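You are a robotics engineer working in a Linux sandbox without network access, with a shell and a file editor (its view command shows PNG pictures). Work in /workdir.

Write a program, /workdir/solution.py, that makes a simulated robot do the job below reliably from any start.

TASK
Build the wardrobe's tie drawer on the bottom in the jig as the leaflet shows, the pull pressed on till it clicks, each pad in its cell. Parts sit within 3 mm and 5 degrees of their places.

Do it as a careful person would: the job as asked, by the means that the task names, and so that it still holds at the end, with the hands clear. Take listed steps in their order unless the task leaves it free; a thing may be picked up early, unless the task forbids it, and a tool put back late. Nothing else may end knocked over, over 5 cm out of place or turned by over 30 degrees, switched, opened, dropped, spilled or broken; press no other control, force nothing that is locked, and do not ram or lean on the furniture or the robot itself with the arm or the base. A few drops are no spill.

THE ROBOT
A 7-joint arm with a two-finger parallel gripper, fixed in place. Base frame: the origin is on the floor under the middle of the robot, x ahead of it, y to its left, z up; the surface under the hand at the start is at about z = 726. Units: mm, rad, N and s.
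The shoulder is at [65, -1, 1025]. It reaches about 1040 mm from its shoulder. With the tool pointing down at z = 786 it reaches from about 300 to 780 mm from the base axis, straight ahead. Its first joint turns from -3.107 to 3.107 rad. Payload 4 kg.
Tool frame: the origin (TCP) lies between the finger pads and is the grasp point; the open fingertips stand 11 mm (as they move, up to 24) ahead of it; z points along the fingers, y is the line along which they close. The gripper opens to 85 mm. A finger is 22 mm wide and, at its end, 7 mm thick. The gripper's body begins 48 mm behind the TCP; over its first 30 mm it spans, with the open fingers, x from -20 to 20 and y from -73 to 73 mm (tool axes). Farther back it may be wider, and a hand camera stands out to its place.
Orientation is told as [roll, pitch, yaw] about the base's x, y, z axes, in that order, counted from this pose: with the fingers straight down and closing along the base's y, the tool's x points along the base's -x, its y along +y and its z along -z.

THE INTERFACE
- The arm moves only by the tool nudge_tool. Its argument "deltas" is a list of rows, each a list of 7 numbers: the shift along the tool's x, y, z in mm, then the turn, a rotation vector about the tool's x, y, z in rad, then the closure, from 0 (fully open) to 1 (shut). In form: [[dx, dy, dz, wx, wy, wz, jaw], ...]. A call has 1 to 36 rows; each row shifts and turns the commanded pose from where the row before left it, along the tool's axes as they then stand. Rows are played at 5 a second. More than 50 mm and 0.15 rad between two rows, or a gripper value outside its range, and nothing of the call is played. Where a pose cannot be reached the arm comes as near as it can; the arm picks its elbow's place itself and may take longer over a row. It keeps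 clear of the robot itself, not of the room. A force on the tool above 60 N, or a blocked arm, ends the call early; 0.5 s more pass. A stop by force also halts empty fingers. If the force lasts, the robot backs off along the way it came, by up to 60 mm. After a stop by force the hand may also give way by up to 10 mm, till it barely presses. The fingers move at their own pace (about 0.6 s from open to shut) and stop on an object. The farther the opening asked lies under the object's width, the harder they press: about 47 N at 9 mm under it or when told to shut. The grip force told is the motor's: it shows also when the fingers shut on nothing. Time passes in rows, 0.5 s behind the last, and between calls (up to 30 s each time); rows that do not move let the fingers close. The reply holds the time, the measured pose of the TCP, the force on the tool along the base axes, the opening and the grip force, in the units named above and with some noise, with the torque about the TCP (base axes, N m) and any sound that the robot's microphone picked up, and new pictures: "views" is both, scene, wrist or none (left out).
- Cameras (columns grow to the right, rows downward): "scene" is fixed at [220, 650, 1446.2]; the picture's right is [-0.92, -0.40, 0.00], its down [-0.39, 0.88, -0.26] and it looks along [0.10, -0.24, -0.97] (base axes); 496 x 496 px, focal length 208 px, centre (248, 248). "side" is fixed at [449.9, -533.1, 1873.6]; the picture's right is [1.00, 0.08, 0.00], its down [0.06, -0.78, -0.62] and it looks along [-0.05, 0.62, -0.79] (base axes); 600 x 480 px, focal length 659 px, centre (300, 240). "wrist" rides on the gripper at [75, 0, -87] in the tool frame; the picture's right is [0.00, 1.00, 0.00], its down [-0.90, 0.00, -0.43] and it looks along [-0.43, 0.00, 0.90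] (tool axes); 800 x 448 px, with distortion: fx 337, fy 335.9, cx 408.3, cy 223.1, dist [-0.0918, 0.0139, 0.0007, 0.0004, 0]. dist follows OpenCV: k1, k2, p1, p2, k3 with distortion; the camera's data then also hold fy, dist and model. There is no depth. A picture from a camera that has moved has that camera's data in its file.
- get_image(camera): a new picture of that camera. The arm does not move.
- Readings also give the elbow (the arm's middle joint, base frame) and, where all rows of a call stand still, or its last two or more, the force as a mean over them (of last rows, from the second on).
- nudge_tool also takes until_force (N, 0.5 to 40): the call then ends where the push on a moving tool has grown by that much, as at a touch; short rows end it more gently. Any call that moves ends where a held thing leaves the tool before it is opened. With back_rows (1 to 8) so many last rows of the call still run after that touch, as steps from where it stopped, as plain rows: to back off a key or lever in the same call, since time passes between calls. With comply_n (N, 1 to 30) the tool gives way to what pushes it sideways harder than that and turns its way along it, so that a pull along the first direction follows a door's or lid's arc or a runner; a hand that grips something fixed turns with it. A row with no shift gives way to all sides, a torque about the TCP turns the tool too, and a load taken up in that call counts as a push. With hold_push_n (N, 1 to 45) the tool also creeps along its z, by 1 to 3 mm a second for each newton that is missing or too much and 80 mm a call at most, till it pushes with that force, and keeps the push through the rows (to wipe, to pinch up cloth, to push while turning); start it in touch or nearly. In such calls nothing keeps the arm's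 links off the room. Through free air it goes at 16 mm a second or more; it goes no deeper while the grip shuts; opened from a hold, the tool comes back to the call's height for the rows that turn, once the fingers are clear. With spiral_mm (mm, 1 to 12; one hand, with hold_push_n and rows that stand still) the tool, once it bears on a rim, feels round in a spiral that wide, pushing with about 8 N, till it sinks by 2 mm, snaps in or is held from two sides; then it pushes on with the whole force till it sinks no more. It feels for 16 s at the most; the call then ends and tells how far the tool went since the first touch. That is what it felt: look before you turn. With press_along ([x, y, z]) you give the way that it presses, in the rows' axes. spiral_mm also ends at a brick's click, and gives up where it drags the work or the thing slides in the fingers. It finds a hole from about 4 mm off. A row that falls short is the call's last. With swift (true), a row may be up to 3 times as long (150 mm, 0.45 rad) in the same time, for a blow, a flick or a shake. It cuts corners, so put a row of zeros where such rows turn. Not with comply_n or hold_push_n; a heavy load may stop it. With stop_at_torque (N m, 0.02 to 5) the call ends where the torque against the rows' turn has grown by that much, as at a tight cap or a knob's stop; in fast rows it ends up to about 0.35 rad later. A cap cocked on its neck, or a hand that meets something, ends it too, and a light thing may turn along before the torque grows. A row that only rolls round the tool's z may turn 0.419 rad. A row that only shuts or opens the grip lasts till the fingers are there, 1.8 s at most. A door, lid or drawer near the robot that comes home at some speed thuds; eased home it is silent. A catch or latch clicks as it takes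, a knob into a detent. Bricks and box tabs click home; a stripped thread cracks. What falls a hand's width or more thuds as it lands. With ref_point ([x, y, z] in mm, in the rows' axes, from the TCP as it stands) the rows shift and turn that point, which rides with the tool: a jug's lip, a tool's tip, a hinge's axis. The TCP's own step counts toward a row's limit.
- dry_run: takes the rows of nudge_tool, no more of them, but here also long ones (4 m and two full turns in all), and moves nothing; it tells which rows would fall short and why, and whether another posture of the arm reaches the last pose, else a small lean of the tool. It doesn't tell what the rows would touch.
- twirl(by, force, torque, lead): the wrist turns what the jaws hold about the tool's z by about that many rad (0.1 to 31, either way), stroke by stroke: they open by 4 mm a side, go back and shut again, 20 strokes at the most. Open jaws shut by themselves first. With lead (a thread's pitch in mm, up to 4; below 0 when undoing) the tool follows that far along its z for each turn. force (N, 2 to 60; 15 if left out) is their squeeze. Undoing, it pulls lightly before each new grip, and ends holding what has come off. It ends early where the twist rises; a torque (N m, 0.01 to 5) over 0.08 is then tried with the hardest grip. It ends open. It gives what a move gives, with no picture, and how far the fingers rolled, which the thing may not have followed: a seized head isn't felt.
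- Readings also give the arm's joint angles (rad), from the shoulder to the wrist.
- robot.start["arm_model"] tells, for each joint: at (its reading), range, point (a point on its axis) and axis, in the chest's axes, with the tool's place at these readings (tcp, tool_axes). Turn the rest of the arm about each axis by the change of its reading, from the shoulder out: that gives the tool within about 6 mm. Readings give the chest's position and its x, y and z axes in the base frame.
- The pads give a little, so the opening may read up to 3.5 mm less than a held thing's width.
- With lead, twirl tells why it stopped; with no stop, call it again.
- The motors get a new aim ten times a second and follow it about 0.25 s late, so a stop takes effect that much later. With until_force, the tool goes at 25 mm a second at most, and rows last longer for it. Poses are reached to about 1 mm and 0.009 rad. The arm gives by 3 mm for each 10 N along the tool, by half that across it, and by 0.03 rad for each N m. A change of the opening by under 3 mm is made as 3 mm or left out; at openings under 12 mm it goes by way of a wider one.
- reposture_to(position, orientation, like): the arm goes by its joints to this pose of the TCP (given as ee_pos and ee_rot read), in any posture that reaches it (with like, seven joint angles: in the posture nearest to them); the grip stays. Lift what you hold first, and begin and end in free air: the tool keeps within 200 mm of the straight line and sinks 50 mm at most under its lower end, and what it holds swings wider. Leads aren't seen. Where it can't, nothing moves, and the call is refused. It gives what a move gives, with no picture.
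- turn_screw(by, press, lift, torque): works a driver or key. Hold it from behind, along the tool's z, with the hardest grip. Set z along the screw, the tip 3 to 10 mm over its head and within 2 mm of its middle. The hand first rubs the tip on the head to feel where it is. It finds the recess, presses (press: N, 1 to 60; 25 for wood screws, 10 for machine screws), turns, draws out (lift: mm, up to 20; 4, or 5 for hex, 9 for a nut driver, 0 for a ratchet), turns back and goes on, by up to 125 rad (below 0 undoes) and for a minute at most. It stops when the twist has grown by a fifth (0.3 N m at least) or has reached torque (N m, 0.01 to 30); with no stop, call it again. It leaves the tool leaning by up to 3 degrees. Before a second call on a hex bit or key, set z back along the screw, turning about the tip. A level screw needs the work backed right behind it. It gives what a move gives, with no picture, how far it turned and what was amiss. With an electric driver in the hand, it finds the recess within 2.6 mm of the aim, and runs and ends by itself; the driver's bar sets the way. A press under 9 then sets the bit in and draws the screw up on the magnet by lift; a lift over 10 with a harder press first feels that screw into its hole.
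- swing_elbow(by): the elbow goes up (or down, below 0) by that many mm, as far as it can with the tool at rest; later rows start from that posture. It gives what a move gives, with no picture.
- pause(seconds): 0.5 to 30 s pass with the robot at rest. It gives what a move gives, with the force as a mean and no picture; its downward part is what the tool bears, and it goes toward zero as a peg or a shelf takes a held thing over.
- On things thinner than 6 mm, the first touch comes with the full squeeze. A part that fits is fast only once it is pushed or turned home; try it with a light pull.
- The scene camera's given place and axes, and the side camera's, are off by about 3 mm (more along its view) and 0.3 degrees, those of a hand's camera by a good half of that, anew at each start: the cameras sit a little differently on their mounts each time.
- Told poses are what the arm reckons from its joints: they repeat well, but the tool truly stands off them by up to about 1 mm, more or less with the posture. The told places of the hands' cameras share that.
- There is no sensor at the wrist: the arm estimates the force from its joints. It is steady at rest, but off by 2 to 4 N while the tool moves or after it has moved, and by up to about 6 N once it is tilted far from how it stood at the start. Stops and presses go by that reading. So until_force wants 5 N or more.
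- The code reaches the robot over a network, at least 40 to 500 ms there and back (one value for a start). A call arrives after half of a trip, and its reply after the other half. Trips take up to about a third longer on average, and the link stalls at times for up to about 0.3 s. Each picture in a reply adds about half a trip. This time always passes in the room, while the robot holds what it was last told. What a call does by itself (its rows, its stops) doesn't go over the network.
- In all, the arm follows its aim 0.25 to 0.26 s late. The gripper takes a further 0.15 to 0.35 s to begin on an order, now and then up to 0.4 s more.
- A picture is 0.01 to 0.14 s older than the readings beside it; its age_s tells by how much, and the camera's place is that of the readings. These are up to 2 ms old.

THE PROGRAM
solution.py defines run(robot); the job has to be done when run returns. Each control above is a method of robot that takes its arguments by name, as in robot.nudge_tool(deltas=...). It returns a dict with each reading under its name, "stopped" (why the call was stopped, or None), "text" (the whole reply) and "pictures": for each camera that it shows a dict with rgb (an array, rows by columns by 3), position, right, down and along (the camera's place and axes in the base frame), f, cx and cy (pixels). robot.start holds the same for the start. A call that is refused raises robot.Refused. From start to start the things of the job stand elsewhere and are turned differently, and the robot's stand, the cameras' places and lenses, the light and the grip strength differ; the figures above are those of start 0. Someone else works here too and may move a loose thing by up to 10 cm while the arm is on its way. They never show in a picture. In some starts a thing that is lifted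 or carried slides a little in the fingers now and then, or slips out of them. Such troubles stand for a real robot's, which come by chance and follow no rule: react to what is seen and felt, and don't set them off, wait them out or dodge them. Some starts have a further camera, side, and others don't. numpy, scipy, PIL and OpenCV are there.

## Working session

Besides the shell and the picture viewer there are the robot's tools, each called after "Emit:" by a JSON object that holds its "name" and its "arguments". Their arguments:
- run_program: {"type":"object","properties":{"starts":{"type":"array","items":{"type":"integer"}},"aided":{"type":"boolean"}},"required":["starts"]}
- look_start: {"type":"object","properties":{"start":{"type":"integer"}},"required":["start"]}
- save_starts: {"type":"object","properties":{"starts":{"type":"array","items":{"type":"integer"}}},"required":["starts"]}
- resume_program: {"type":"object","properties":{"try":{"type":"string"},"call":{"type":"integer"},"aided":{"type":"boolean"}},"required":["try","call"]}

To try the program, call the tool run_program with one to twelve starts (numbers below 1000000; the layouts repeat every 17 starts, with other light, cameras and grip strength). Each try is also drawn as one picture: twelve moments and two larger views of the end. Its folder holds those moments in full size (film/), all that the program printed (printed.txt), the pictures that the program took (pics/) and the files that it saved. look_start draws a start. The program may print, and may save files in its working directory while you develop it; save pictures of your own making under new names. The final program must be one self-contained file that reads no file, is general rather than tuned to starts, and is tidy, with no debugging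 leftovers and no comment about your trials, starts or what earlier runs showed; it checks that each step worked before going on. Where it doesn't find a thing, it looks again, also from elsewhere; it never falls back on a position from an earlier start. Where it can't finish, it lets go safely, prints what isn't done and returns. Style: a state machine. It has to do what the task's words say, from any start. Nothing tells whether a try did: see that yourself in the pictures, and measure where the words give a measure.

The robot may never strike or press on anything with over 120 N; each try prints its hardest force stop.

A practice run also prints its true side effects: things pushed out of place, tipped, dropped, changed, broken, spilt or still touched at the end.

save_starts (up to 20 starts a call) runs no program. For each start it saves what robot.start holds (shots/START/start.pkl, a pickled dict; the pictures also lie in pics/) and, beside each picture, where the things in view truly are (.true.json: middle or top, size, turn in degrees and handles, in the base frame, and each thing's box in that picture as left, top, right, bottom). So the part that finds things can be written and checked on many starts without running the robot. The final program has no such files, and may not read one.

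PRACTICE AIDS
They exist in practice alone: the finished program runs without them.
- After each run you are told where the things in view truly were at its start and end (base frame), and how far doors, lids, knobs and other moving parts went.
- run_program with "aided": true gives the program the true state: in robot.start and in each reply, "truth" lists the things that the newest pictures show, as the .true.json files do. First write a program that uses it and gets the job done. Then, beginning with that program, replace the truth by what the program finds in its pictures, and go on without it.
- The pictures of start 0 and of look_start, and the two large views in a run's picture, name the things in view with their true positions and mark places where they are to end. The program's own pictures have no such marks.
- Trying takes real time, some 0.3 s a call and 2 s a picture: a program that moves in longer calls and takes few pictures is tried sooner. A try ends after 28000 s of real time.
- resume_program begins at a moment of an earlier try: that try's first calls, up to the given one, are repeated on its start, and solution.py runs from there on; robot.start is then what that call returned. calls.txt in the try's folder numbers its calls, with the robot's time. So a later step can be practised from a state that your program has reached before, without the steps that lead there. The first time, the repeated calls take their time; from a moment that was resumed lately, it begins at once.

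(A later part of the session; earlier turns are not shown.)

```bash
cd /workdir && cat src/c_parts.py
```

```text
# ---------------------------------------------------------------- the parts

@dataclass
class Take:
    """A way to take a fallen part."""
    tool: Frame
    gap: float          # how far the jaws are open on the way in
    width: float        # and once they hold it
    held: Frame         # the part in the tool's axes
    merit: float
    depth: float        # how far the fingers reach along it
    upright: bool = False       # whether it can be stood in its slot from this grip


class Part:
    """A part of the kit. Its axes: the origin amid its top face, x along it, z up."""
    turns = 1           # in how many turns about z it looks the same
    sides = 2           # from how many sides it can be gripped
    leans = (0, 10, -10, 20, -20)       # how the hand may lean along it, in degrees
    rolls = (0, 4, -4, 8, -8)           # and how it may lean across it
    spans = (1,)        # along which of its axes the jaws can span it
    marks = (0,)        # where along it it can be taken after a fall
    slants = (0, 25, -25)       # and how the hand may lean then
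    grip_at = 0.0       # how far from its middle it is gripped, so that its near end shows
    dowels = tail = 0.0     # how far its dowels and its dovetails stand out
    outward = 0.0       # how far towards its -y it is set in, to clear the ends that it joins

    def __init__(self, name, size, home):
        self.name, self.size = name, size
        self.home = Frame.level(*home[:3], home[3] * DEG)
        self.pose = None        # where it stands
        self.store = None       # where it can be put back
        self.bearing = np.zeros(3)      # where its x axis pointed when it left the fingers

    @property
    def block(self):
        return Block(self.pose, (self.size[0] / 2, self.size[1] / 2))

    @property
    def gap(self):
        return self.size[1] + 13

    @property
    def foot(self):
        return -UP * (self.size[2] + self.dowels)

    @property
    def middle(self):
        return -UP * self.size[2] / 2

    @property
    def corners(self):
        return np.array([(x * self.size[0], y * self.size[1], z)
                         for x, y, z in product((-0.5, 0.5), (-0.5, 0.5), (0, self.foot[2]))])

    def top_at(self, p):
        """How high its top is when it stands at p."""
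        return ground(p) - self.foot[2]

    def stands(self, pose):
        return bool(pose.tilt < 8 * DEG and abs(pose.p[2] - self.top_at(pose.p)) < 7)

    def grounded(self, view, pose):
        """Pose stood level on the ground, where the view shows it."""
        sight = view.camera.p - pose.p
        return Frame.level(*(pose.p + sight * np.nan_to_num(self.top_at(pose.p) - pose.p[2]) / sight[2]), pose.yaw)

    def alike(self, pose):
        """The placements in which the part looks the same."""
        return [pose @ Frame(R=spin(2 * np.pi * k / self.turns)) for k in range(self.turns)]

    def flipped(self, pose):
        return pose @ Frame(2 * self.middle, rotation([np.pi, 0, 0]))

    def grips(self):
        """Tool poses, in the part's axes, that hold it across its width."""
        for side, lean, roll in product(range(self.sides), np.radians(self.leans), np.radians(self.rolls)):
            yaw = 2 * np.pi * side / self.sides
            R = spin(yaw) @ rotation([roll, 0, 0]) @ rotation([0, lean, 0]) @ FINGERS_DOWN
            depth = self.depth - 11 * abs(np.sin(lean)) - self.size[1] / 2 * abs(np.sin(roll))
            tips = -heading(yaw) * (self.grip_at + self.depth / 2 * np.tan(lean)) - UP * depth
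            yield Frame(tips - R[:, 2] * fingertip(self.size[1]), R)

    def extent(self, direction):
        """How far it reaches from its middle that way."""
        return np.min(np.divide(self.size, 2) / np.maximum(np.abs(self.pose.R.T @ direction), 1e-6))

    def takes(self):
        """The ways to take it from above however it lies."""
        depths = (24, 18, 13, 9, 5)
        for k, side, lean, depth, mark in product(self.spans, (-1, 1), np.radians(self.slants), depths, self.marks):
            closing = side * self.pose.R[:, k]
            if abs(closing[2]) < 0.75:
                ahead = rotation(closing * lean) @ unit(closing * closing[2] - UP)
                half = self.extent(ahead)
                depth = min(depth, 2 * half - 1)
                tool = Frame(self.pose(self.middle + (mark, 0, 0)) + ahead * (depth - half - fingertip(self.size[k])),
                             np.array([np.cross(closing, ahead), closing, ahead]).T)
                merit = min(depth, 18) - abs(mark) / 15
                yield Take(tool, self.size[k] + 16, self.size[k], tool.inverse @ self.pose, merit, depth)

    def layings(self, held):
        """Tool poses, with their costs, that lay it in the empty rack; best so that it settles the right way up."""
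        for yaw, lean in product(np.arange(8) * np.pi / 4, np.radians((0, 25, -25, 45, -40, 55, -55))):
            tool = tool_frame(RACKS[0].top.p, yaw, heading(yaw + np.pi / 2) * lean)
            pose = tool @ held
            yield raised(tool, RACK_FLOOR - pose(self.corners)[:, 2].min()), np.clip(self.topples(pose.tilt / DEG), 0, 20)

    def locate(self, views, around, others):
        """The placements, tilted or not, in which the views show such parts, other than the known ones."""
        sketch = Sketch(views, around, Room([other.block for other in others]), np.add(self.size, (2 * self.tail, 0, 0)))
        found = []
        for (score, top), x, y in product(self.boxes(sketch), (-1, 1), (-1, 1)):
            pose = top @ Frame(self.middle, np.diag([x, y, x * y])) @ Frame(-self.middle)
            found.append((score + self.likeness(sketch, pose) + 0.15 * (pose.R[2, 2] + self.bearing @ pose.R[:, 0]), pose))
        return strongest(found, self.LEAST_SCORE, np.inf)

    def fit(self, view, guess, spread, reaches):
        return fit_frame([view], lambda eye: self.edges, guess, spread, reaches)

    def measure(self, view, guess):
        """Its place at rest near guess, if the picture shows it there."""
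        pose, shares = self.fit(view, guess, (4, 4, 0.5, 0, 0, 3), (12, 6, 3, 2))
        NOTE('measure', fmt(guess.inverse @ pose), shares.round(2))
        return pose if shares.min() > 0.55 else None

    def in_place(self, view):
        """How it sits at its home, if the picture shows it there."""
        pose, shares = self.fit(view, self.home, (1, 1, 0.1, 0, 0, 0.5), (4, 3, 2))
        NOTE('HOME', self.name, fmt(self.home.inverse @ pose), shares.round(2))
        return pose if shares[1] > 0.4 else None

    def follow(self, view, guess):
        """Its place in the fingers, where it may have slid or tilted."""
        best, most = None, 0.0
        for slide in (*range(0, 1 - int(self.depth), -3), 3):
            pose, shares = self.fit(view, raised(guess, slide), (3, 0.3, 3, 0, 2, 0.3), (5, 3, 2, 2))
            if shares.min() > 0.5 and shares.sum() > most + 0.1:
                best, most = pose, shares.sum()
        NOTE('follow', best and fmt(guess.inverse @ best), round(most, 2))
        return best


class Panel(Part):
    """A wall or divider. Grooves open towards its +y; notches are cut into its top, slits into its foot.
    Its trestle is where it can be laid flat after a fall: the place of its top, and the way that the top faces."""
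    depth, spans = 22.0, (2,)
    LEAST_SCORE = 2.65

    def __init__(self, name, size, home, rack, entry, joint, grooves=(), notches=(), slits=(), grip_at=0.0, tail=0.0,
                 recess=0.0, trestle=(-290, 0, COMB_TOP, 0)):
        super().__init__(name, size, home)
        self.pose = self.store = Frame.level(rack[0], 0, SLOT_FLOOR + size[2], rack[1] * DEG)
        self.entry, self.joint, self.grip_at, self.dark, self.trestle = entry, joint, grip_at, recess > 0, trestle
        self.turns = 1 if grooves else 2
        self.marks = np.outer((0, 15, 30, 70, size[0] / 2 - 10), (-1, 1)).ravel()[1:]
        self.tail, self.dowels = tail, 7.0 if tail else 0.0
        self.cuts = np.array([(middle + x, 0, -size[2] * share) for cuts, *span in
                              ((grooves, 0.1, 0.9), (notches, 0.1, 0.45), (slits, 0.55, 0.9))
                              for middle, _ in cuts for x in (-3.3, 3.3) for share in np.linspace(*span, 5)])
        self.outward = 0.55 if recess else 0.25 if grooves and not tail else 0.0
        self.edges = self.top_edges(list(grooves), list(notches), tail, recess)

    def stands(self, pose):
        """One that has fallen is always stood in its slot afresh."""
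        return False

    def top_at(self, p):
        return SLOT_FLOOR + self.size[2] if ground(p) == RACK_FLOOR else super().top_at(p)

    def top_edges(self, grooves, notches, tail, recess):
        half, side = self.size[0] / 2, self.size[1] / 2
        tint, end = ANY if self.dark else BRIGHT, min(side - 1, 2.5)

        def height(x):
            return -2.0 if abs(x) < recess else 0.0

        def stretches(cuts):
            marks = [-half, half] + [middle + s * width / 2 for middle, width in cuts for s in (-1, 1)]
            marks = sorted(marks + ([-recess, -recess, recess, recess] if recess else []))
            return [(a + 1.5, b - 1.5, height((a + b) / 2)) for a, b in zip(marks[::2], marks[1::2]) if b - a > 5]

        def walls(middle, width, low, high):
            a, b, z = middle - width / 2, middle + width / 2, height(middle) if width < 20 else 0.0
            return [((a, low, z), (a, high, z)), ((b, high, z), (b, low, z))]

        flanks = [((b, side, z), (a, side, z)) for a, b, z in stretches(grooves + notches)]
        flanks += [((a, -side, z), (b, -side, z)) for a, b, z in stretches(notches)]
        cuts = [wall for cut in grooves for wall in walls(*cut, side - 3.4, side - 1.2)]
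        cuts += [walls(*cut, -end, end)[1] for cut in notches]
        cuts += walls(0, 2 * recess, -end, end) if recess else []
        x = half + tail
        ends = [((x, -end, 0), (x, end, 0)), ((-x, end, 0), (-x, -end, 0))]
        return np.vstack([edges(flanks, tint, 3), edges(ends, tint, 0.5)] + ([edges(cuts, BRIGHT, 0.5)] if cuts else []))

    def boxes(self, sketch):
        return [sketch.refine(top) for _, top in sketch.guesses()]

    def likeness(self, sketch, pose):
        """Above 0 if the views show wood there, and the cuts that it would show lying at pose."""
        body = pose(np.array(list(product(np.linspace(-0.4, 0.4, 9), [0], (-0.2, -0.5, -0.8)))) * self.size)
        wood = np.mean([warmth(view.colours_at(body)) > np.percentile(warmth(np.float32(view.rgb[::16, ::16])), 15) + 0.035
                        for view in sketch.views])
        up, score = pose.R[2, 1], min(0, wood - 0.8)
        if abs(up) < 0.5 or (up < 0 and self.turns == 1):
            return score
        points = self.cuts + (0, np.sign(up) * self.size[1] / 2, 0)
        return score + max(sketch.support(pose(points + (x, 0, 0)), pose.R[:, 2]).mean() for x in (-2, 0, 2)) - 0.2

    def takes(self):
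        """Also by its faces. If it lies flat the hand comes in aslant, and closing swings it up."""
        yield from super().takes()
        thickness, aslant = self.size[1], np.arctan2(self.pose.R[2, 1], self.pose.R[2, 2])
        for side, swing, depth, mark in product((-1, 1), np.radians((0, 15, 30, 40, 50)), (18, 13, 10), self.marks[:-2]):
            swing *= np.sign(aslant)
            if abs(aslant - swing) < 52 * DEG and depth * abs(np.tan(swing)) < 16:
                span = thickness / np.cos(swing) + depth * abs(np.tan(swing))
                grip = Frame((mark, 0, fingertip(thickness) - depth), spin(np.pi * (side < 0)) @ FINGERS_DOWN)
                corner = Frame((0, -np.sign(aslant) * thickness / 2, 0))
                tool = self.pose @ corner @ Frame(R=rotation([-swing, 0, 0])) @ Frame(corner.p * -span / thickness) @ grip
                yield Take(tool, span + 9 + 8 * (swing == 0), thickness, grip.inverse,
                           20 + depth / 2 - abs(swing) * 8 - abs(mark) / 15, depth, upright=True)

    def layings(self, held):
        """Flat on its trestle, with room for a finger under its top; that gains little if it lies there already."""
        facing, face = heading(self.trestle[3] * DEG), np.sign(self.pose.R[2, 1]) * UP
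        top = Frame(self.trestle[:3] + UP * self.size[1] / 2, np.array([np.cross(face, facing), face, facing]).T)
        yield top @ held.inverse, 40 * (np.linalg.norm(top.p - self.pose.p) < 20)

    def measure(self, view, guess):
        fits = [self.fit(view, guess @ Frame(R=spin(yaw)), (4, 3, 0.5, 0, 0, 2), (10, 5, 3, 2)) for yaw in (0, np.pi)]
        NOTE('measure', [(fmt(guess.inverse @ f), s.round(2)) for f, s in fits])
        pose, shares = max(fits, key=lambda fit: fit[1].sum())
        return pose if shares.min() > 0.55 else None

    def search(self, view):
        """Looks for a narrow top face of the right length, standing on the bench or in a rack."""
        step, half = 1.5, 330
        length, inner, outer = (round(v / step) for v in (self.size[0], self.size[1] / 2 - 1.8, self.size[1] / 2 + 2.5))
        found = []
        for floor, top in ((BENCH, BENCH - self.foot[2]), (RACK_FLOOR, SLOT_FLOOR + self.size[2])):
            centre = Frame([*view.camera.p[:2], top])
            image, seen = view.plan(centre, half, step)
            light, tone = image @ np.float32([0.6, 0.4, 0]), warmth(image)
            bench = np.median(light[seen])
            wood = seen & (tone > np.percentile(tone[seen], 20) + 0.05)
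            wood &= light < 0.85 * bench if self.dark else light > bench
            layers = np.dstack([light, wood, ground(grid(centre, half, step)) == floor]).astype(np.float32)
            middle = (len(layers) - 1) / 2
            for yaw in np.arange(0, 180, 1.5):
                turned = cv2.warpAffine(layers, cv2.getRotationMatrix2D((middle, middle), yaw, 1), layers.shape[:2])
                light = turned[..., 0]
                falls = [np.roll(light, s * inner, 0) - np.roll(light, s * outer, 0) for s in (-1, 1)]
                ridge = np.clip(np.minimum(*(np.abs(falls) if self.dark else falls)) / 15, 0, 1) * turned[..., 1]
                beyond = cv2.blur(ridge, (10, 1))
                reach = length // 2 + 10
                score = cv2.blur(ridge, (length, 1)) - 0.3 * (np.roll(beyond, reach, 1) + np.roll(beyond, -reach, 1))
                score *= turned[..., 2]
                row, column = np.unravel_index(np.argmax(score), score.shape)
                pose = centre @ Frame(R=spin(yaw * DEG)) @ Frame(((column - middle) * step, (row - middle) * step, 0))
                found.append((score[row, column], pose))
        return strongest(found, 0.4, 20)


class Pull(Part):
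    """The edge pull: a plate with a lip at -y and a channel for the drawer front at +y."""
    depth, grip_at, entry, joint = 10.5, 5.0, (9, 3), 45
    marks, slants = (0, 25, -25), (0, 25, -25, 50, -50)
    CHANNEL, LEAST_SCORE = 8.8, 1.4
    edges = edges(rectangle(45, 17, corner=2), BRIGHT, 2)

    def grips(self):
        """Only those from which the camera sees the ribs at its end."""
        return [grip for grip in super().grips() if abs(grip(CAMERA_IN_TOOL)[0]) > 56]

    def topples(self, tilt):
        """Above 0 if it may not come to rest the right way up, when let go at that tilt."""
        return 2 * (tilt - 78) if tilt > 78 else tilt / 20

    def boxes(self, sketch):
        """Its outline is not that of a box, so the rough placements have to do."""
        return sketch.guesses()

    def likeness(self, sketch, pose):
        """It is whiter than the bench and the wood."""
        face = pose(self.middle + np.array(list(product((-35, -12, 12, 35), (-9, 0, 9), [0]))))
        white = [view.colours_at(face).min(-1) / np.median(view.rgb[::8, ::8].min(-1)) for view in sketch.views]
        return np.clip(5 * (np.median(white) - 1.25), -1.5, 0.3)

    def locate(self, views, around, others):
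        """Upside down it shows its middle rib."""
        poses = []
        for pose in super().locate(views, around, others):
            plans = [view.plan(pose @ Frame(self.middle), 32, 1.0) for view in views]
            lines = [np.abs(np.diff(image[22:43].mean((1, 2)), 2)).max() for image, seen in plans if seen[22:43].all()]
            NOTE('ribs', np.round(lines, 1))
            poses.append(self.flipped(pose) if max(lines, default=0) > 5 and pose.R[2, 2] > 0.5 else pose)
        return poses

    def search(self, view):
        step, half = 3.0, 390
        centre = Frame([*view.camera.p[:2], BENCH + self.size[2]])
        image, seen = view.plan(centre, half, step)
        white = image.min(-1) / np.median(image.min(-1)[seen])
        found = []
        for yaw in np.arange(0, 180, 5) * DEG:
            x, y = patch(63, step, yaw)
            template = np.where((x < 55) & (y < 27), 0.0, np.nan)
            template[(x < 45) & (y < 17)] = 1
            score = correlate(np.clip(white, 1, 1.4), seen, template)
            row, column = np.unravel_index(np.argmax(score), score.shape)
            found.append((score[row, column], centre @ Frame.level(column * step - half, row * step - half, 0, yaw)))
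        return strongest(found, 0.6, 40)

    def channel_side(self, view, pose):
        """Above 0 if the channel lies on pose's +y side: the middle rib, seen at the end, is nearer to it."""
        end = 45 * np.sign(pose.inverse(view.camera.p)[0])
        across, down = np.meshgrid([-0.5, 0, 0.5], np.arange(-7, -2.9, 0.5))
        ribs = [np.mean(view.colours_at(pose(np.stack([np.full(across.shape, end), across + y, down], -1))))
                for y in (1.6, -1.6)]
        return (ribs[0] - ribs[1]) / (sum(ribs) + 20)


class Pad(Part):
    """A square pad with rounded edges: a blue cushion, or a red ring pad of three rolls."""
    sides, depth, spans = 4, 18.0, (0, 1, 2)
    leans = (0, 12, -12, 22, -22, 32, -32)

    def __init__(self, name, cell, ribbed):
        height, self.rounding, self.turns = (30, 5.4, 2) if ribbed else (34, 9.3, 4)
        super().__init__(name, (48, 48, height), (*cell, height, 0))
        self.ribbed = ribbed

    def topples(self, tilt):
        return min(tilt, 180 - tilt) - 35

    def outline(self, eye):
        flat = 24 - self.rounding
        rolls = np.r_[np.linspace(-flat, -13, 4), -2, 0, 2, np.linspace(13, flat, 4)]
        across = rolls if self.ribbed else np.linspace(-flat, flat, 11)
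        upright = np.linspace(-1, 1, 5) * (self.size[2] / 2 - self.rounding)
        return silhouette(self.size, self.rounding, eye, (across, across, upright), BRIGHT)

    def masked(self, view):
        """The view with all that has the pad's colour in white, and the rest in black."""
        image = view.rgb.astype(np.float32) + 6
        greys = image[(np.ptp(image, axis=2) < 0.3 * image.max(2)) & (image.max(2) > 50)]
        grey = np.median(greys[warmth(greys) <= np.median(warmth(greys))], 0)
        red, green, blue = np.moveaxis(np.log(cv2.GaussianBlur(image, (3, 3), 0.6) / grey), -1, 0)
        strength = np.minimum(red - green - 0.55, blue - green + 0.45) if self.ribbed else blue - red - 0.25
        return view.painted(np.clip(50 + 500 * strength, 0, 100))

    def fit(self, view, guess, spread, reaches):
        return fit_frame([self.masked(view)], self.outline, guess, spread, reaches, bloom=0.7)

    def search(self, view):
        step, half = 2.0, 400
        centre = Frame([*view.camera.p[:2], BENCH + self.size[2] - self.rounding])
        image, seen = self.masked(view).plan(centre, half, step)
        mask = cv2.morphologyEx((seen & (image[..., 0] > 50)).astype(np.uint8), cv2.MORPH_CLOSE, np.ones((3, 3)))
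        depth = cv2.distanceTransform(mask, cv2.DIST_L2, 5) * step
        slope = [cv2.Sobel(cv2.GaussianBlur(mask.astype(np.float32), (0, 0), 1.5), -1, *d) for d in ((1, 0), (0, 1))]
        fourfold = np.hypot(*slope) * np.exp(4j * np.arctan2(slope[1], slope[0]))
        rows, columns = np.indices(mask.shape)
        found = []
        while depth.max() > 13 and len(found) < 8:
            row, column = np.unravel_index(np.argmax(depth), depth.shape)
            distance = np.hypot(rows - row, columns - column) * step
            near = (distance < 33) & (mask > 0)
            if depth.max() < 34:
                found.append(centre @ Frame.level(columns[near].mean() * step - half, rows[near].mean() * step - half,
                                                  self.rounding, np.angle(fourfold[distance < 38].sum()) / 4))
            depth[distance < max(40, 1.6 * depth.max())] = 0
        return found

    def locate(self, views, around, others):
        step, half = 4.0, 240
        masks, levels = [self.masked(view) for view in views], np.arange(BENCH - 8, 110, step)
        points = np.array([grid(Frame([*around[:2], z]), half, step) for z in levels])
        seen = np.array([mask.shows(mask.camera.inverse(points)) for mask in masks])
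        filled = np.array([mask.colours_at(points)[..., 0] > 30 for mask in masks])
        depth = distance_transform_edt(np.all(filled | ~seen, 0) & (seen.sum(0) > 1)) * step
        depth[(levels < BENCH + 12) | (levels > 90)] = 0
        placed = [other.pose(other.middle) for other in others if isinstance(other, Pad)]
        for middle in placed:
            depth[np.linalg.norm(points - middle, axis=-1) < 30] = 0
        found = []
        while depth.max() > 12 and len(found) < 4:
            centre = points[depth > depth.max() - 0.1][0]
            depth[np.linalg.norm((points - centre)[..., :2], axis=-1) < 38] = 0
            fits = [fit_frame(masks, self.outline, Frame(centre, spin(yaw) @ rotation([tilt, 0, 0])) @ Frame(-self.middle),
                              (6, 6, 6, 12, 12, 12), (12, 6, 3, 2), bloom=0.5)
                    for yaw, tilt in product(np.arange(0, 180, 30) * DEG, np.arange(0, 180, 45) * DEG)]
            pose, shares = max(fits, key=lambda fit: fit[1].sum() + 0.1 * abs(fit[0].R[2, 2]))
            NOTE('located', fmt(pose), shares.round(2))
            if all(np.linalg.norm(pose(self.middle) - middle) > 28 for middle in placed):
                found.append((shares.mean(), pose if pose.R[2, 2] > 0 else self.flipped(pose)))
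        return strongest(found, 0.4, 30)

    def in_place(self, view):
        """In the shade of its cell its upper rim shows by its hue; a ring pad's rolls show better still."""
        cover, (x, y) = self.masked(view).plan(self.home, 32, 1.0)[0], patch(32, 1.0, 0)
        if cover[(x < 15) & (y < 15)].mean() < 70 or cover[(x > 27) | (y > 28)].mean() > 3:
            return None
        mix = np.float32([100, -130, 30] if self.ribbed else [-50, -50, 100])
        hue = view.painted(np.log(cv2.GaussianBlur(view.rgb + np.float32(12), (0, 0), 0.7)) @ mix)
        rim = edges(np.add(rectangle(24.4, 24.4, self.rounding + 0.7), (0, 0, -self.rounding)), BRIGHT, 1.5)
        pose, shares = fit_frame([hue], lambda eye: rim, self.home, (3, 3, 10, 0, 0, 3), (12, 6, 3, 2), bloom=0.7)
        NOTE('HOME', self.name, fmt(self.home.inverse @ pose), shares.round(2))
        if shares.mean() < 0.4 or np.any(np.abs(pose.p - self.home.p) > (5, 6.5, 12)):
            return None
        rolls = np.vstack([edges(np.add(rectangle(22.8, 6.6, 3), (0, y, -2.5)), RED, 1.5) for y in (-16, 0, 16)])
        view, outline, reaches = (view, rolls, (7, 4, 2)) if self.ribbed else (hue, rim, (12, 6, 3, 2))
        return fit_frame([view], lambda eye: outline, self.home, (3, 3, 0.1, 0, 0, 3), reaches, bloom=0.7)[0]

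    def measure(self, view, guess):
        """A ring pad's x axis runs along its rolls."""
        pose = super().measure(view, guess)
        if pose and self.ribbed:
            face = cv2.GaussianBlur(view.plan(pose, 16, 1.0)[0][..., 0], (0, 0), 1)
            if np.abs(np.diff(face, axis=0)).sum() < np.abs(np.diff(face, axis=1)).sum():
                return pose @ Frame(R=spin(np.pi / 2))
        return pose


def strongest(found, least, apart):
    """The best few of (score, placement), each some way from the better ones."""
    kept = []
    for score, pose in sorted(found, key=lambda item: -item[0]):
        if score > least and all(np.linalg.norm(pose.p[:2] - other.p[:2]) > apart for other in kept):
            NOTE('candidate', round(float(score), 2), fmt(pose))
            kept.append(pose)
    return kept[:4]


def kit():
    """The parts in the leaflet's order, with their places in the drawer: x, y, top, yaw."""
    side = dict(size=(179, 12, 48), entry=(7, 2), joint=70, grooves=[(-31, 7), (31, 7)], grip_at=18, tail=6.5,
                trestle=(179, 0, 30, 180))
    wall = dict(entry=(48, 40), joint=120, grooves=[(-120, 9.5), (-58.5, 7), (0, 7), (58.5, 7), (120, 9.5)])
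    long = dict(size=(235, 6, 36), entry=(48, 40), joint=117, notches=[(-58.5, 9), (0, 9), (58.5, 9)])
    short = dict(size=(187, 6, 36), entry=(60, 40), joint=93, slits=[(-31, 7), (31, 7)], grip_at=13)
    return [
        Panel("left side", home=(-120, 0, 48, -90), rack=(-205, -90), **side),
        Panel("right side", home=(120, 0, 48, 90), rack=(-255, 90), **side),
        Panel("front", (276, 12, 60), home=(0, -96, 60, 0), rack=(-355, -90), recess=45.5,
              trestle=(-215, 0, COMB_TOP, 0), **wall),
        Panel("back", (276, 12, 48), home=(0, 96, 48, 180), rack=(-305, -90), **wall),
        Panel("near long divider", home=(0, -31, 36, 0), rack=(195, 90), **long),
        Panel("far long divider", home=(0, 31, 36, 0), rack=(225, 90), **long),
        Panel("left short divider", home=(-58.5, 0, 36, 90), rack=(255, 90), **short),
        Panel("middle short divider", home=(0, 0, 36, 90), rack=(285, 90), **short),
        Panel("right short divider", home=(58.5, 0, 36, 90), rack=(315, 90), **short),
        Pull("pull", (90, 34, 11), (0, -104.8, 60, 0)),
        Pad("left watch cushion", (-87.75, -62), ribbed=False),
        Pad("middle watch cushion", (-29.25, -62), ribbed=False),
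        Pad("right watch cushion", (29.25, -62), ribbed=False),
        Pad("near ring pad", (87.75, 0), ribbed=True),
        Pad("far ring pad", (87.75, 62), ribbed=True),
    ]
```

```bash
cd /workdir && cat src/a_base.py src/b_vision.py
```

```text
"""Builds the wardrobe's tie drawer in its jig, guided by the wrist camera.

Lengths are in mm. Once the jig is found, all places are told in its frame: the origin is the
middle of the drawer bottom's top face, x runs to the right and y towards the drawer's back.
"""
from copy import copy
from dataclasses import dataclass
from itertools import permutations, product

import cv2
import numpy as np
from scipy.ndimage import distance_transform_edt, gaussian_filter1d, map_coordinates, maximum_filter1d
from scipy.spatial.transform import Rotation

# ---------------------------------------------------------------- geometry

DEG = np.pi / 180
UP = np.array([0.0, 0.0, 1.0])
FINGERS_DOWN = np.diag([-1.0, 1.0, -1.0])
CAMERA_IN_TOOL = np.array([75.0, 0.0, -87.0])


def wrap(angle, period=2 * np.pi):
    return (angle + period / 2) % period - period / 2


def unit(vector):
    return vector / np.linalg.norm(vector, axis=-1, keepdims=True)


def rotation(vector):
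    return Rotation.from_rotvec(np.array(vector, float)).as_matrix()


def spin(angle):
    return rotation(UP * angle)


def heading(angle):
    return np.array([np.cos(angle), np.sin(angle), 0.0])


class Frame:
    """A rigid placement: maps points from its own axes to those that it is told in."""

    def __init__(self, p=(0.0, 0.0, 0.0), R=np.eye(3)):
        self.p, self.R = np.array(p, float), np.array(R, float)

    @classmethod
    def level(cls, x, y, z, yaw):
        return cls((x, y, z), spin(yaw))

    def __call__(self, points):
        return np.asarray(points, float) @ self.R.T + self.p

    def __matmul__(self, other):
        return Frame(self(other.p), self.R @ other.R)

    @property
    def inverse(self):
        return Frame(-self.R.T @ self.p, self.R.T)

    @property
    def yaw(self):
        return np.arctan2(self.R[1, 0], self.R[0, 0])

    @property
    def tilt(self):
        return np.arccos(np.clip(self.R[2, 2], -1, 1))

    def moved(self, step):
        """Shifted by step[:3] and turned by step[3:6], both in its own axes."""
        return self @ Frame(step[:3], rotation(step[3:6]))


def raised(frame, height):
    return Frame(frame.p + UP * height, frame.R)


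def at_height(frame, z):
    return raised(frame, z - frame.p[2])


def tool_frame(p, yaw, lean=(0.0, 0.0)):
    """The hand with its fingers down and its camera on the side opposite to heading(yaw)."""
    return Frame(p, rotation([lean[0], lean[1], 0.0]) @ spin(yaw) @ FINGERS_DOWN)


def yaw_and_lean(R):
    axis = np.cross(-UP, R[:, 2])
    lean = axis * np.arctan2(np.linalg.norm(axis), -R[2, 2]) / max(np.linalg.norm(axis), 1e-12)
    upright = rotation(-lean) @ R @ FINGERS_DOWN
    return np.arctan2(upright[1, 0], upright[0, 0]), lean[:2]


# ---------------------------------------------------------------- pictures

BRIGHT = (0.4, 0.5, 0.1)
COOL = (-0.8, -0.4, 0.5)
RED = (0.5, -0.7, 0.0)
ANY = (0.0, 0.0, 0.0)


class View:
    """A wrist picture, with the places of the tool and the camera that it was taken from."""

    def __init__(self, picture, tool, eye, opening):
        self.rgb = np.asarray(picture["rgb"], np.uint8)
        self.tool, self.camera, self.opening = tool, tool @ eye, opening
        self.focal = np.array([picture["f"], picture.get("fy", picture["f"])])
        self.centre = np.array([picture["cx"], picture["cy"]]) - 0.5
        self.dist = np.array(picture.get("dist", np.zeros(5)), float)

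    def pixels(self, local):
        """Where points given in the camera's axes show."""
        x, y = np.clip(np.moveaxis(local[..., :2] / np.maximum(local[..., 2:], 1e-3), -1, 0), -2, 2)
        k1, k2, p1, p2, k3 = self.dist
        r2 = x * x + y * y
        gain = 1 + r2 * (k1 + r2 * (k2 + r2 * k3))
        bent = np.stack([x * gain + 2 * p1 * x * y + p2 * (r2 + 2 * x * x),
                         y * gain + p1 * (r2 + 2 * y * y) + 2 * p2 * x * y], -1)
        return bent * self.focal + self.centre

    def shows(self, local):
        """Which points, in the camera's axes, lie in the picture and not behind the fingers."""
        pixels = self.pixels(local)
        inside = np.all((pixels > 4) & (pixels < np.array(self.rgb.shape[1::-1]) - 5), -1)
        x, y = np.moveaxis((pixels - self.centre) / self.focal, -1, 0)
        half, below = self.opening / 2, y - 0.03 - 0.09 * (self.opening / 85) ** 2
        finger = ((below > 0) & (np.abs(local[..., 0]) > half + 1.5) & (np.abs(x) > half / 140)
                  & (np.abs(x) < half / 125 + 0.12 + 1.2 * below + 3 * np.maximum(y - 0.3, 0)))
        return inside & ~finger & (y < 0.59)

    def colours(self, pixels):
        return np.stack([map_coordinates(self.rgb[..., k], [pixels[..., 1], pixels[..., 0]], np.float32,
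                                         order=1, mode="nearest") for k in range(3)], -1)

    def colours_at(self, points):
        return self.colours(self.pixels(self.camera.inverse(points)))

    def painted(self, shades):
        """The same view with a grey picture in place of its own."""
        view = copy(self)
        view.rgb = np.dstack([shades.astype(np.float32)] * 3)
        return view

    def plan(self, frame, half, step):
        """The picture laid on a square of frame's xy plane (rows along y), and where that is seen."""
        local = self.camera.inverse(grid(frame, half, step))
        image = cv2.remap(self.rgb, self.pixels(local).astype(np.float32), None, cv2.INTER_LINEAR,
                          borderMode=cv2.BORDER_REPLICATE)
        return image.astype(np.float32), self.shows(local)


def grid(frame, half, step):
    ticks = np.arange(-round(half / step), round(half / step) + 1) * step
    return frame(np.stack(np.meshgrid(ticks, ticks, [0.0]), -1)[:, :, 0])


def warmth(image):
    return (image[..., 0] - image[..., 2]) / (image.sum(-1) + 30)


def edges(pairs, tint, pitch):
    """Rows of (point, outward normal, direction, tint) along edges that run anticlockwise round a face.

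    The tint is the mix of colours that falls off outwards; ANY takes any change of colour.
    """
    rows = []
    for start, end in np.array(pairs, float):
        length = np.linalg.norm(end - start)
        along, count = (end - start) / length, max(2, round(length / pitch))
        rows += [[*(start + along * length * (k + 0.5) / count), *np.cross(along, UP), *along, *tint] for k in range(count)]
    return np.array(rows)


def silhouette(size, rounding, eye, marks, tint):
    """Such rows for the outline of a box with rounded edges under the origin, as seen from eye.

    They are set at marks, which are distances from the middle of the edges along x, y and z.
    """
    rows, middle = [], -UP * size[2] / 2
    for k, signs, side in product(range(3), product((-1, 1), repeat=2), (-1, 1)):
        along, outward = np.eye(3)[k], np.insert(signs, k, 0)
        corner = middle + outward * (np.divide(size, 2) - rounding)
        sight = (eye - corner) * (1 - along)
        normal = rotation(along * side * np.arccos(min(1, rounding / np.linalg.norm(sight)))) @ unit(sight)
        if np.all(normal * outward >= 0):
            rows += [[*(corner + rounding * normal + mark * along), *normal, *along, *tint] for mark in marks[k]]
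    return np.array(rows)


def rectangle(half_x, half_y, corner):
    x, y = half_x - corner, half_y - corner
    return [((-x, -half_y, 0), (x, -half_y, 0)), ((half_x, -y, 0), (half_x, y, 0)),
            ((x, half_y, 0), (-x, half_y, 0)), ((-half_x, y, 0), (-half_x, -y, 0))]


def trace(view, local, outline, reach):
    """Looks across each visible outline point for its edge, `local` being the thing's frame
    in the camera's axes. Returns those points, the pixels found and the directions looked in."""
    outline = outline(local.inverse.p)
    outline = outline[view.shows(local(outline[:, :3]))]
    points, normals, directions, tints = np.split(outline, 4, axis=1)
    pixels = view.pixels(local(points))
    along = view.pixels(local(points + 0.1 * directions)) - pixels
    across = along[:, ::-1] * [1, -1] / (np.linalg.norm(along, axis=1, keepdims=True) + 1e-12)
    across *= np.sign(np.sum((view.pixels(local(points + 0.1 * normals)) - pixels) * across, 1))[:, None]
    steps = np.arange(-reach - 2, reach + 2.01, 0.25)
    profile = view.colours(pixels[:, None] + steps[:, None] * across[:, None])
    change = -4 * gaussian_filter1d(profile, 2.5, axis=1, order=1, mode="nearest")
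    fall = np.where(tints.any(1)[:, None], np.einsum("nsc,nc->ns", change, tints),
                    np.linalg.norm(change, axis=2) / 1.7)
    best = np.clip(np.argmax(np.minimum(fall, 15 + fall / 10) * (1 - 0.4 * (steps / (reach + 2)) ** 2), 1),
                   2, len(steps) - 3)
    rows = np.arange(len(best))
    for _ in range(4):
        best = np.clip(best + np.sign(fall[rows, best + 1] - fall[rows, best - 1]).astype(int), 2, len(steps) - 3)
    before, peak, after = (fall[rows, best + k] for k in (-2, 0, 2))
    offset = steps[best] + 0.25 * np.clip((before - after) / (before - 2 * peak + after - 1e-9), -3, 3)
    offset[(peak < 2.5) | (np.abs(offset) > reach)] = 1e3
    return outline, pixels + offset[:, None] * across, across


def fit_outline(views, outline, placement, spread, reaches, bloom=0.3):
    """Finds the parameters, each about 0 +- spread, that lay outline(eye) on its pictures.

    All edges may show displaced outwards by about bloom pixels. Also returns the share of the
    visible points that then lie on an edge, for the outline's ends and for its flanks (along x).
    """
    spread = np.append(spread, bloom)
    x = np.zeros(len(spread))

    def misses(x):
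        return np.concatenate([np.sum((view.pixels(placement(view, x)(seen[:, :3])) - pixels) * across, 1)
                               for view, (seen, pixels, across) in zip(views, found)]) + x[-1]

    for reach in reaches:
        found = [trace(view, placement(view, x), outline, reach) for view in views]
        soft = max(0.35, reach / 4)
        for _ in range(4):
            miss = misses(x)
            slope = np.stack([(misses(x + step) - miss) * 1e3 for step in np.diag(spread) / 1e3], 1)
            weight = (np.abs(miss) < 100) / (soft ** 2 + miss ** 2)
            x -= spread * np.linalg.solve(slope.T * weight @ slope + np.eye(len(x)),
                                          slope.T * weight @ miss + x / spread)
    hit = np.abs(misses(x)) < 0.5 + bloom
    end = np.concatenate([np.abs(seen[:, 6]) < 0.7 for seen, _, _ in found])
    return x[:-1], np.array([hit[group].sum() / max(group.sum(), 4) for group in (end, ~end)])


def fit_frame(views, outline, frame, spread, reaches, bloom=0.3):
    """Refines the placement of a thing; spread is in mm and degrees about its own axes."""
    step, shares = fit_outline(views, outline, lambda view, x: view.camera.inverse @ frame.moved(x),
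                               np.maximum(spread, 1e-4) * np.repeat([1, DEG], 3), reaches, bloom)
    return frame.moved(step), shares


def correlate(image, seen, template):
    """Normalised correlation over the seen pixels, weighted by the share of the template seen."""
    used = np.isfinite(template).astype(np.float32)
    pattern = np.nan_to_num(template).astype(np.float32)
    seen = seen.astype(np.float32)
    image = image.astype(np.float32) * seen

    def total(a, b):
        return cv2.filter2D(a, -1, b, borderType=cv2.BORDER_CONSTANT)

    count = np.maximum(total(seen, used), 1)
    mean_image, mean_pattern = total(image, used) / count, total(seen, pattern) / count
    common = total(image, pattern) / count - mean_image * mean_pattern
    own = np.maximum(total(image * image, used) / count - mean_image ** 2, 1e-4)
    other = np.maximum(total(seen, pattern ** 2) / count - mean_pattern ** 2, 1e-3)
    return common / np.sqrt(own * other) * np.sqrt(count / used.sum())


def patch(half, step, yaw):
    """How far each cell of a square patch of a plan lies from a thing's middle, along and across it."""
    return np.moveaxis(np.abs(grid(Frame(R=spin(-yaw)), half, step)[..., :2]), -1, 0)
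```

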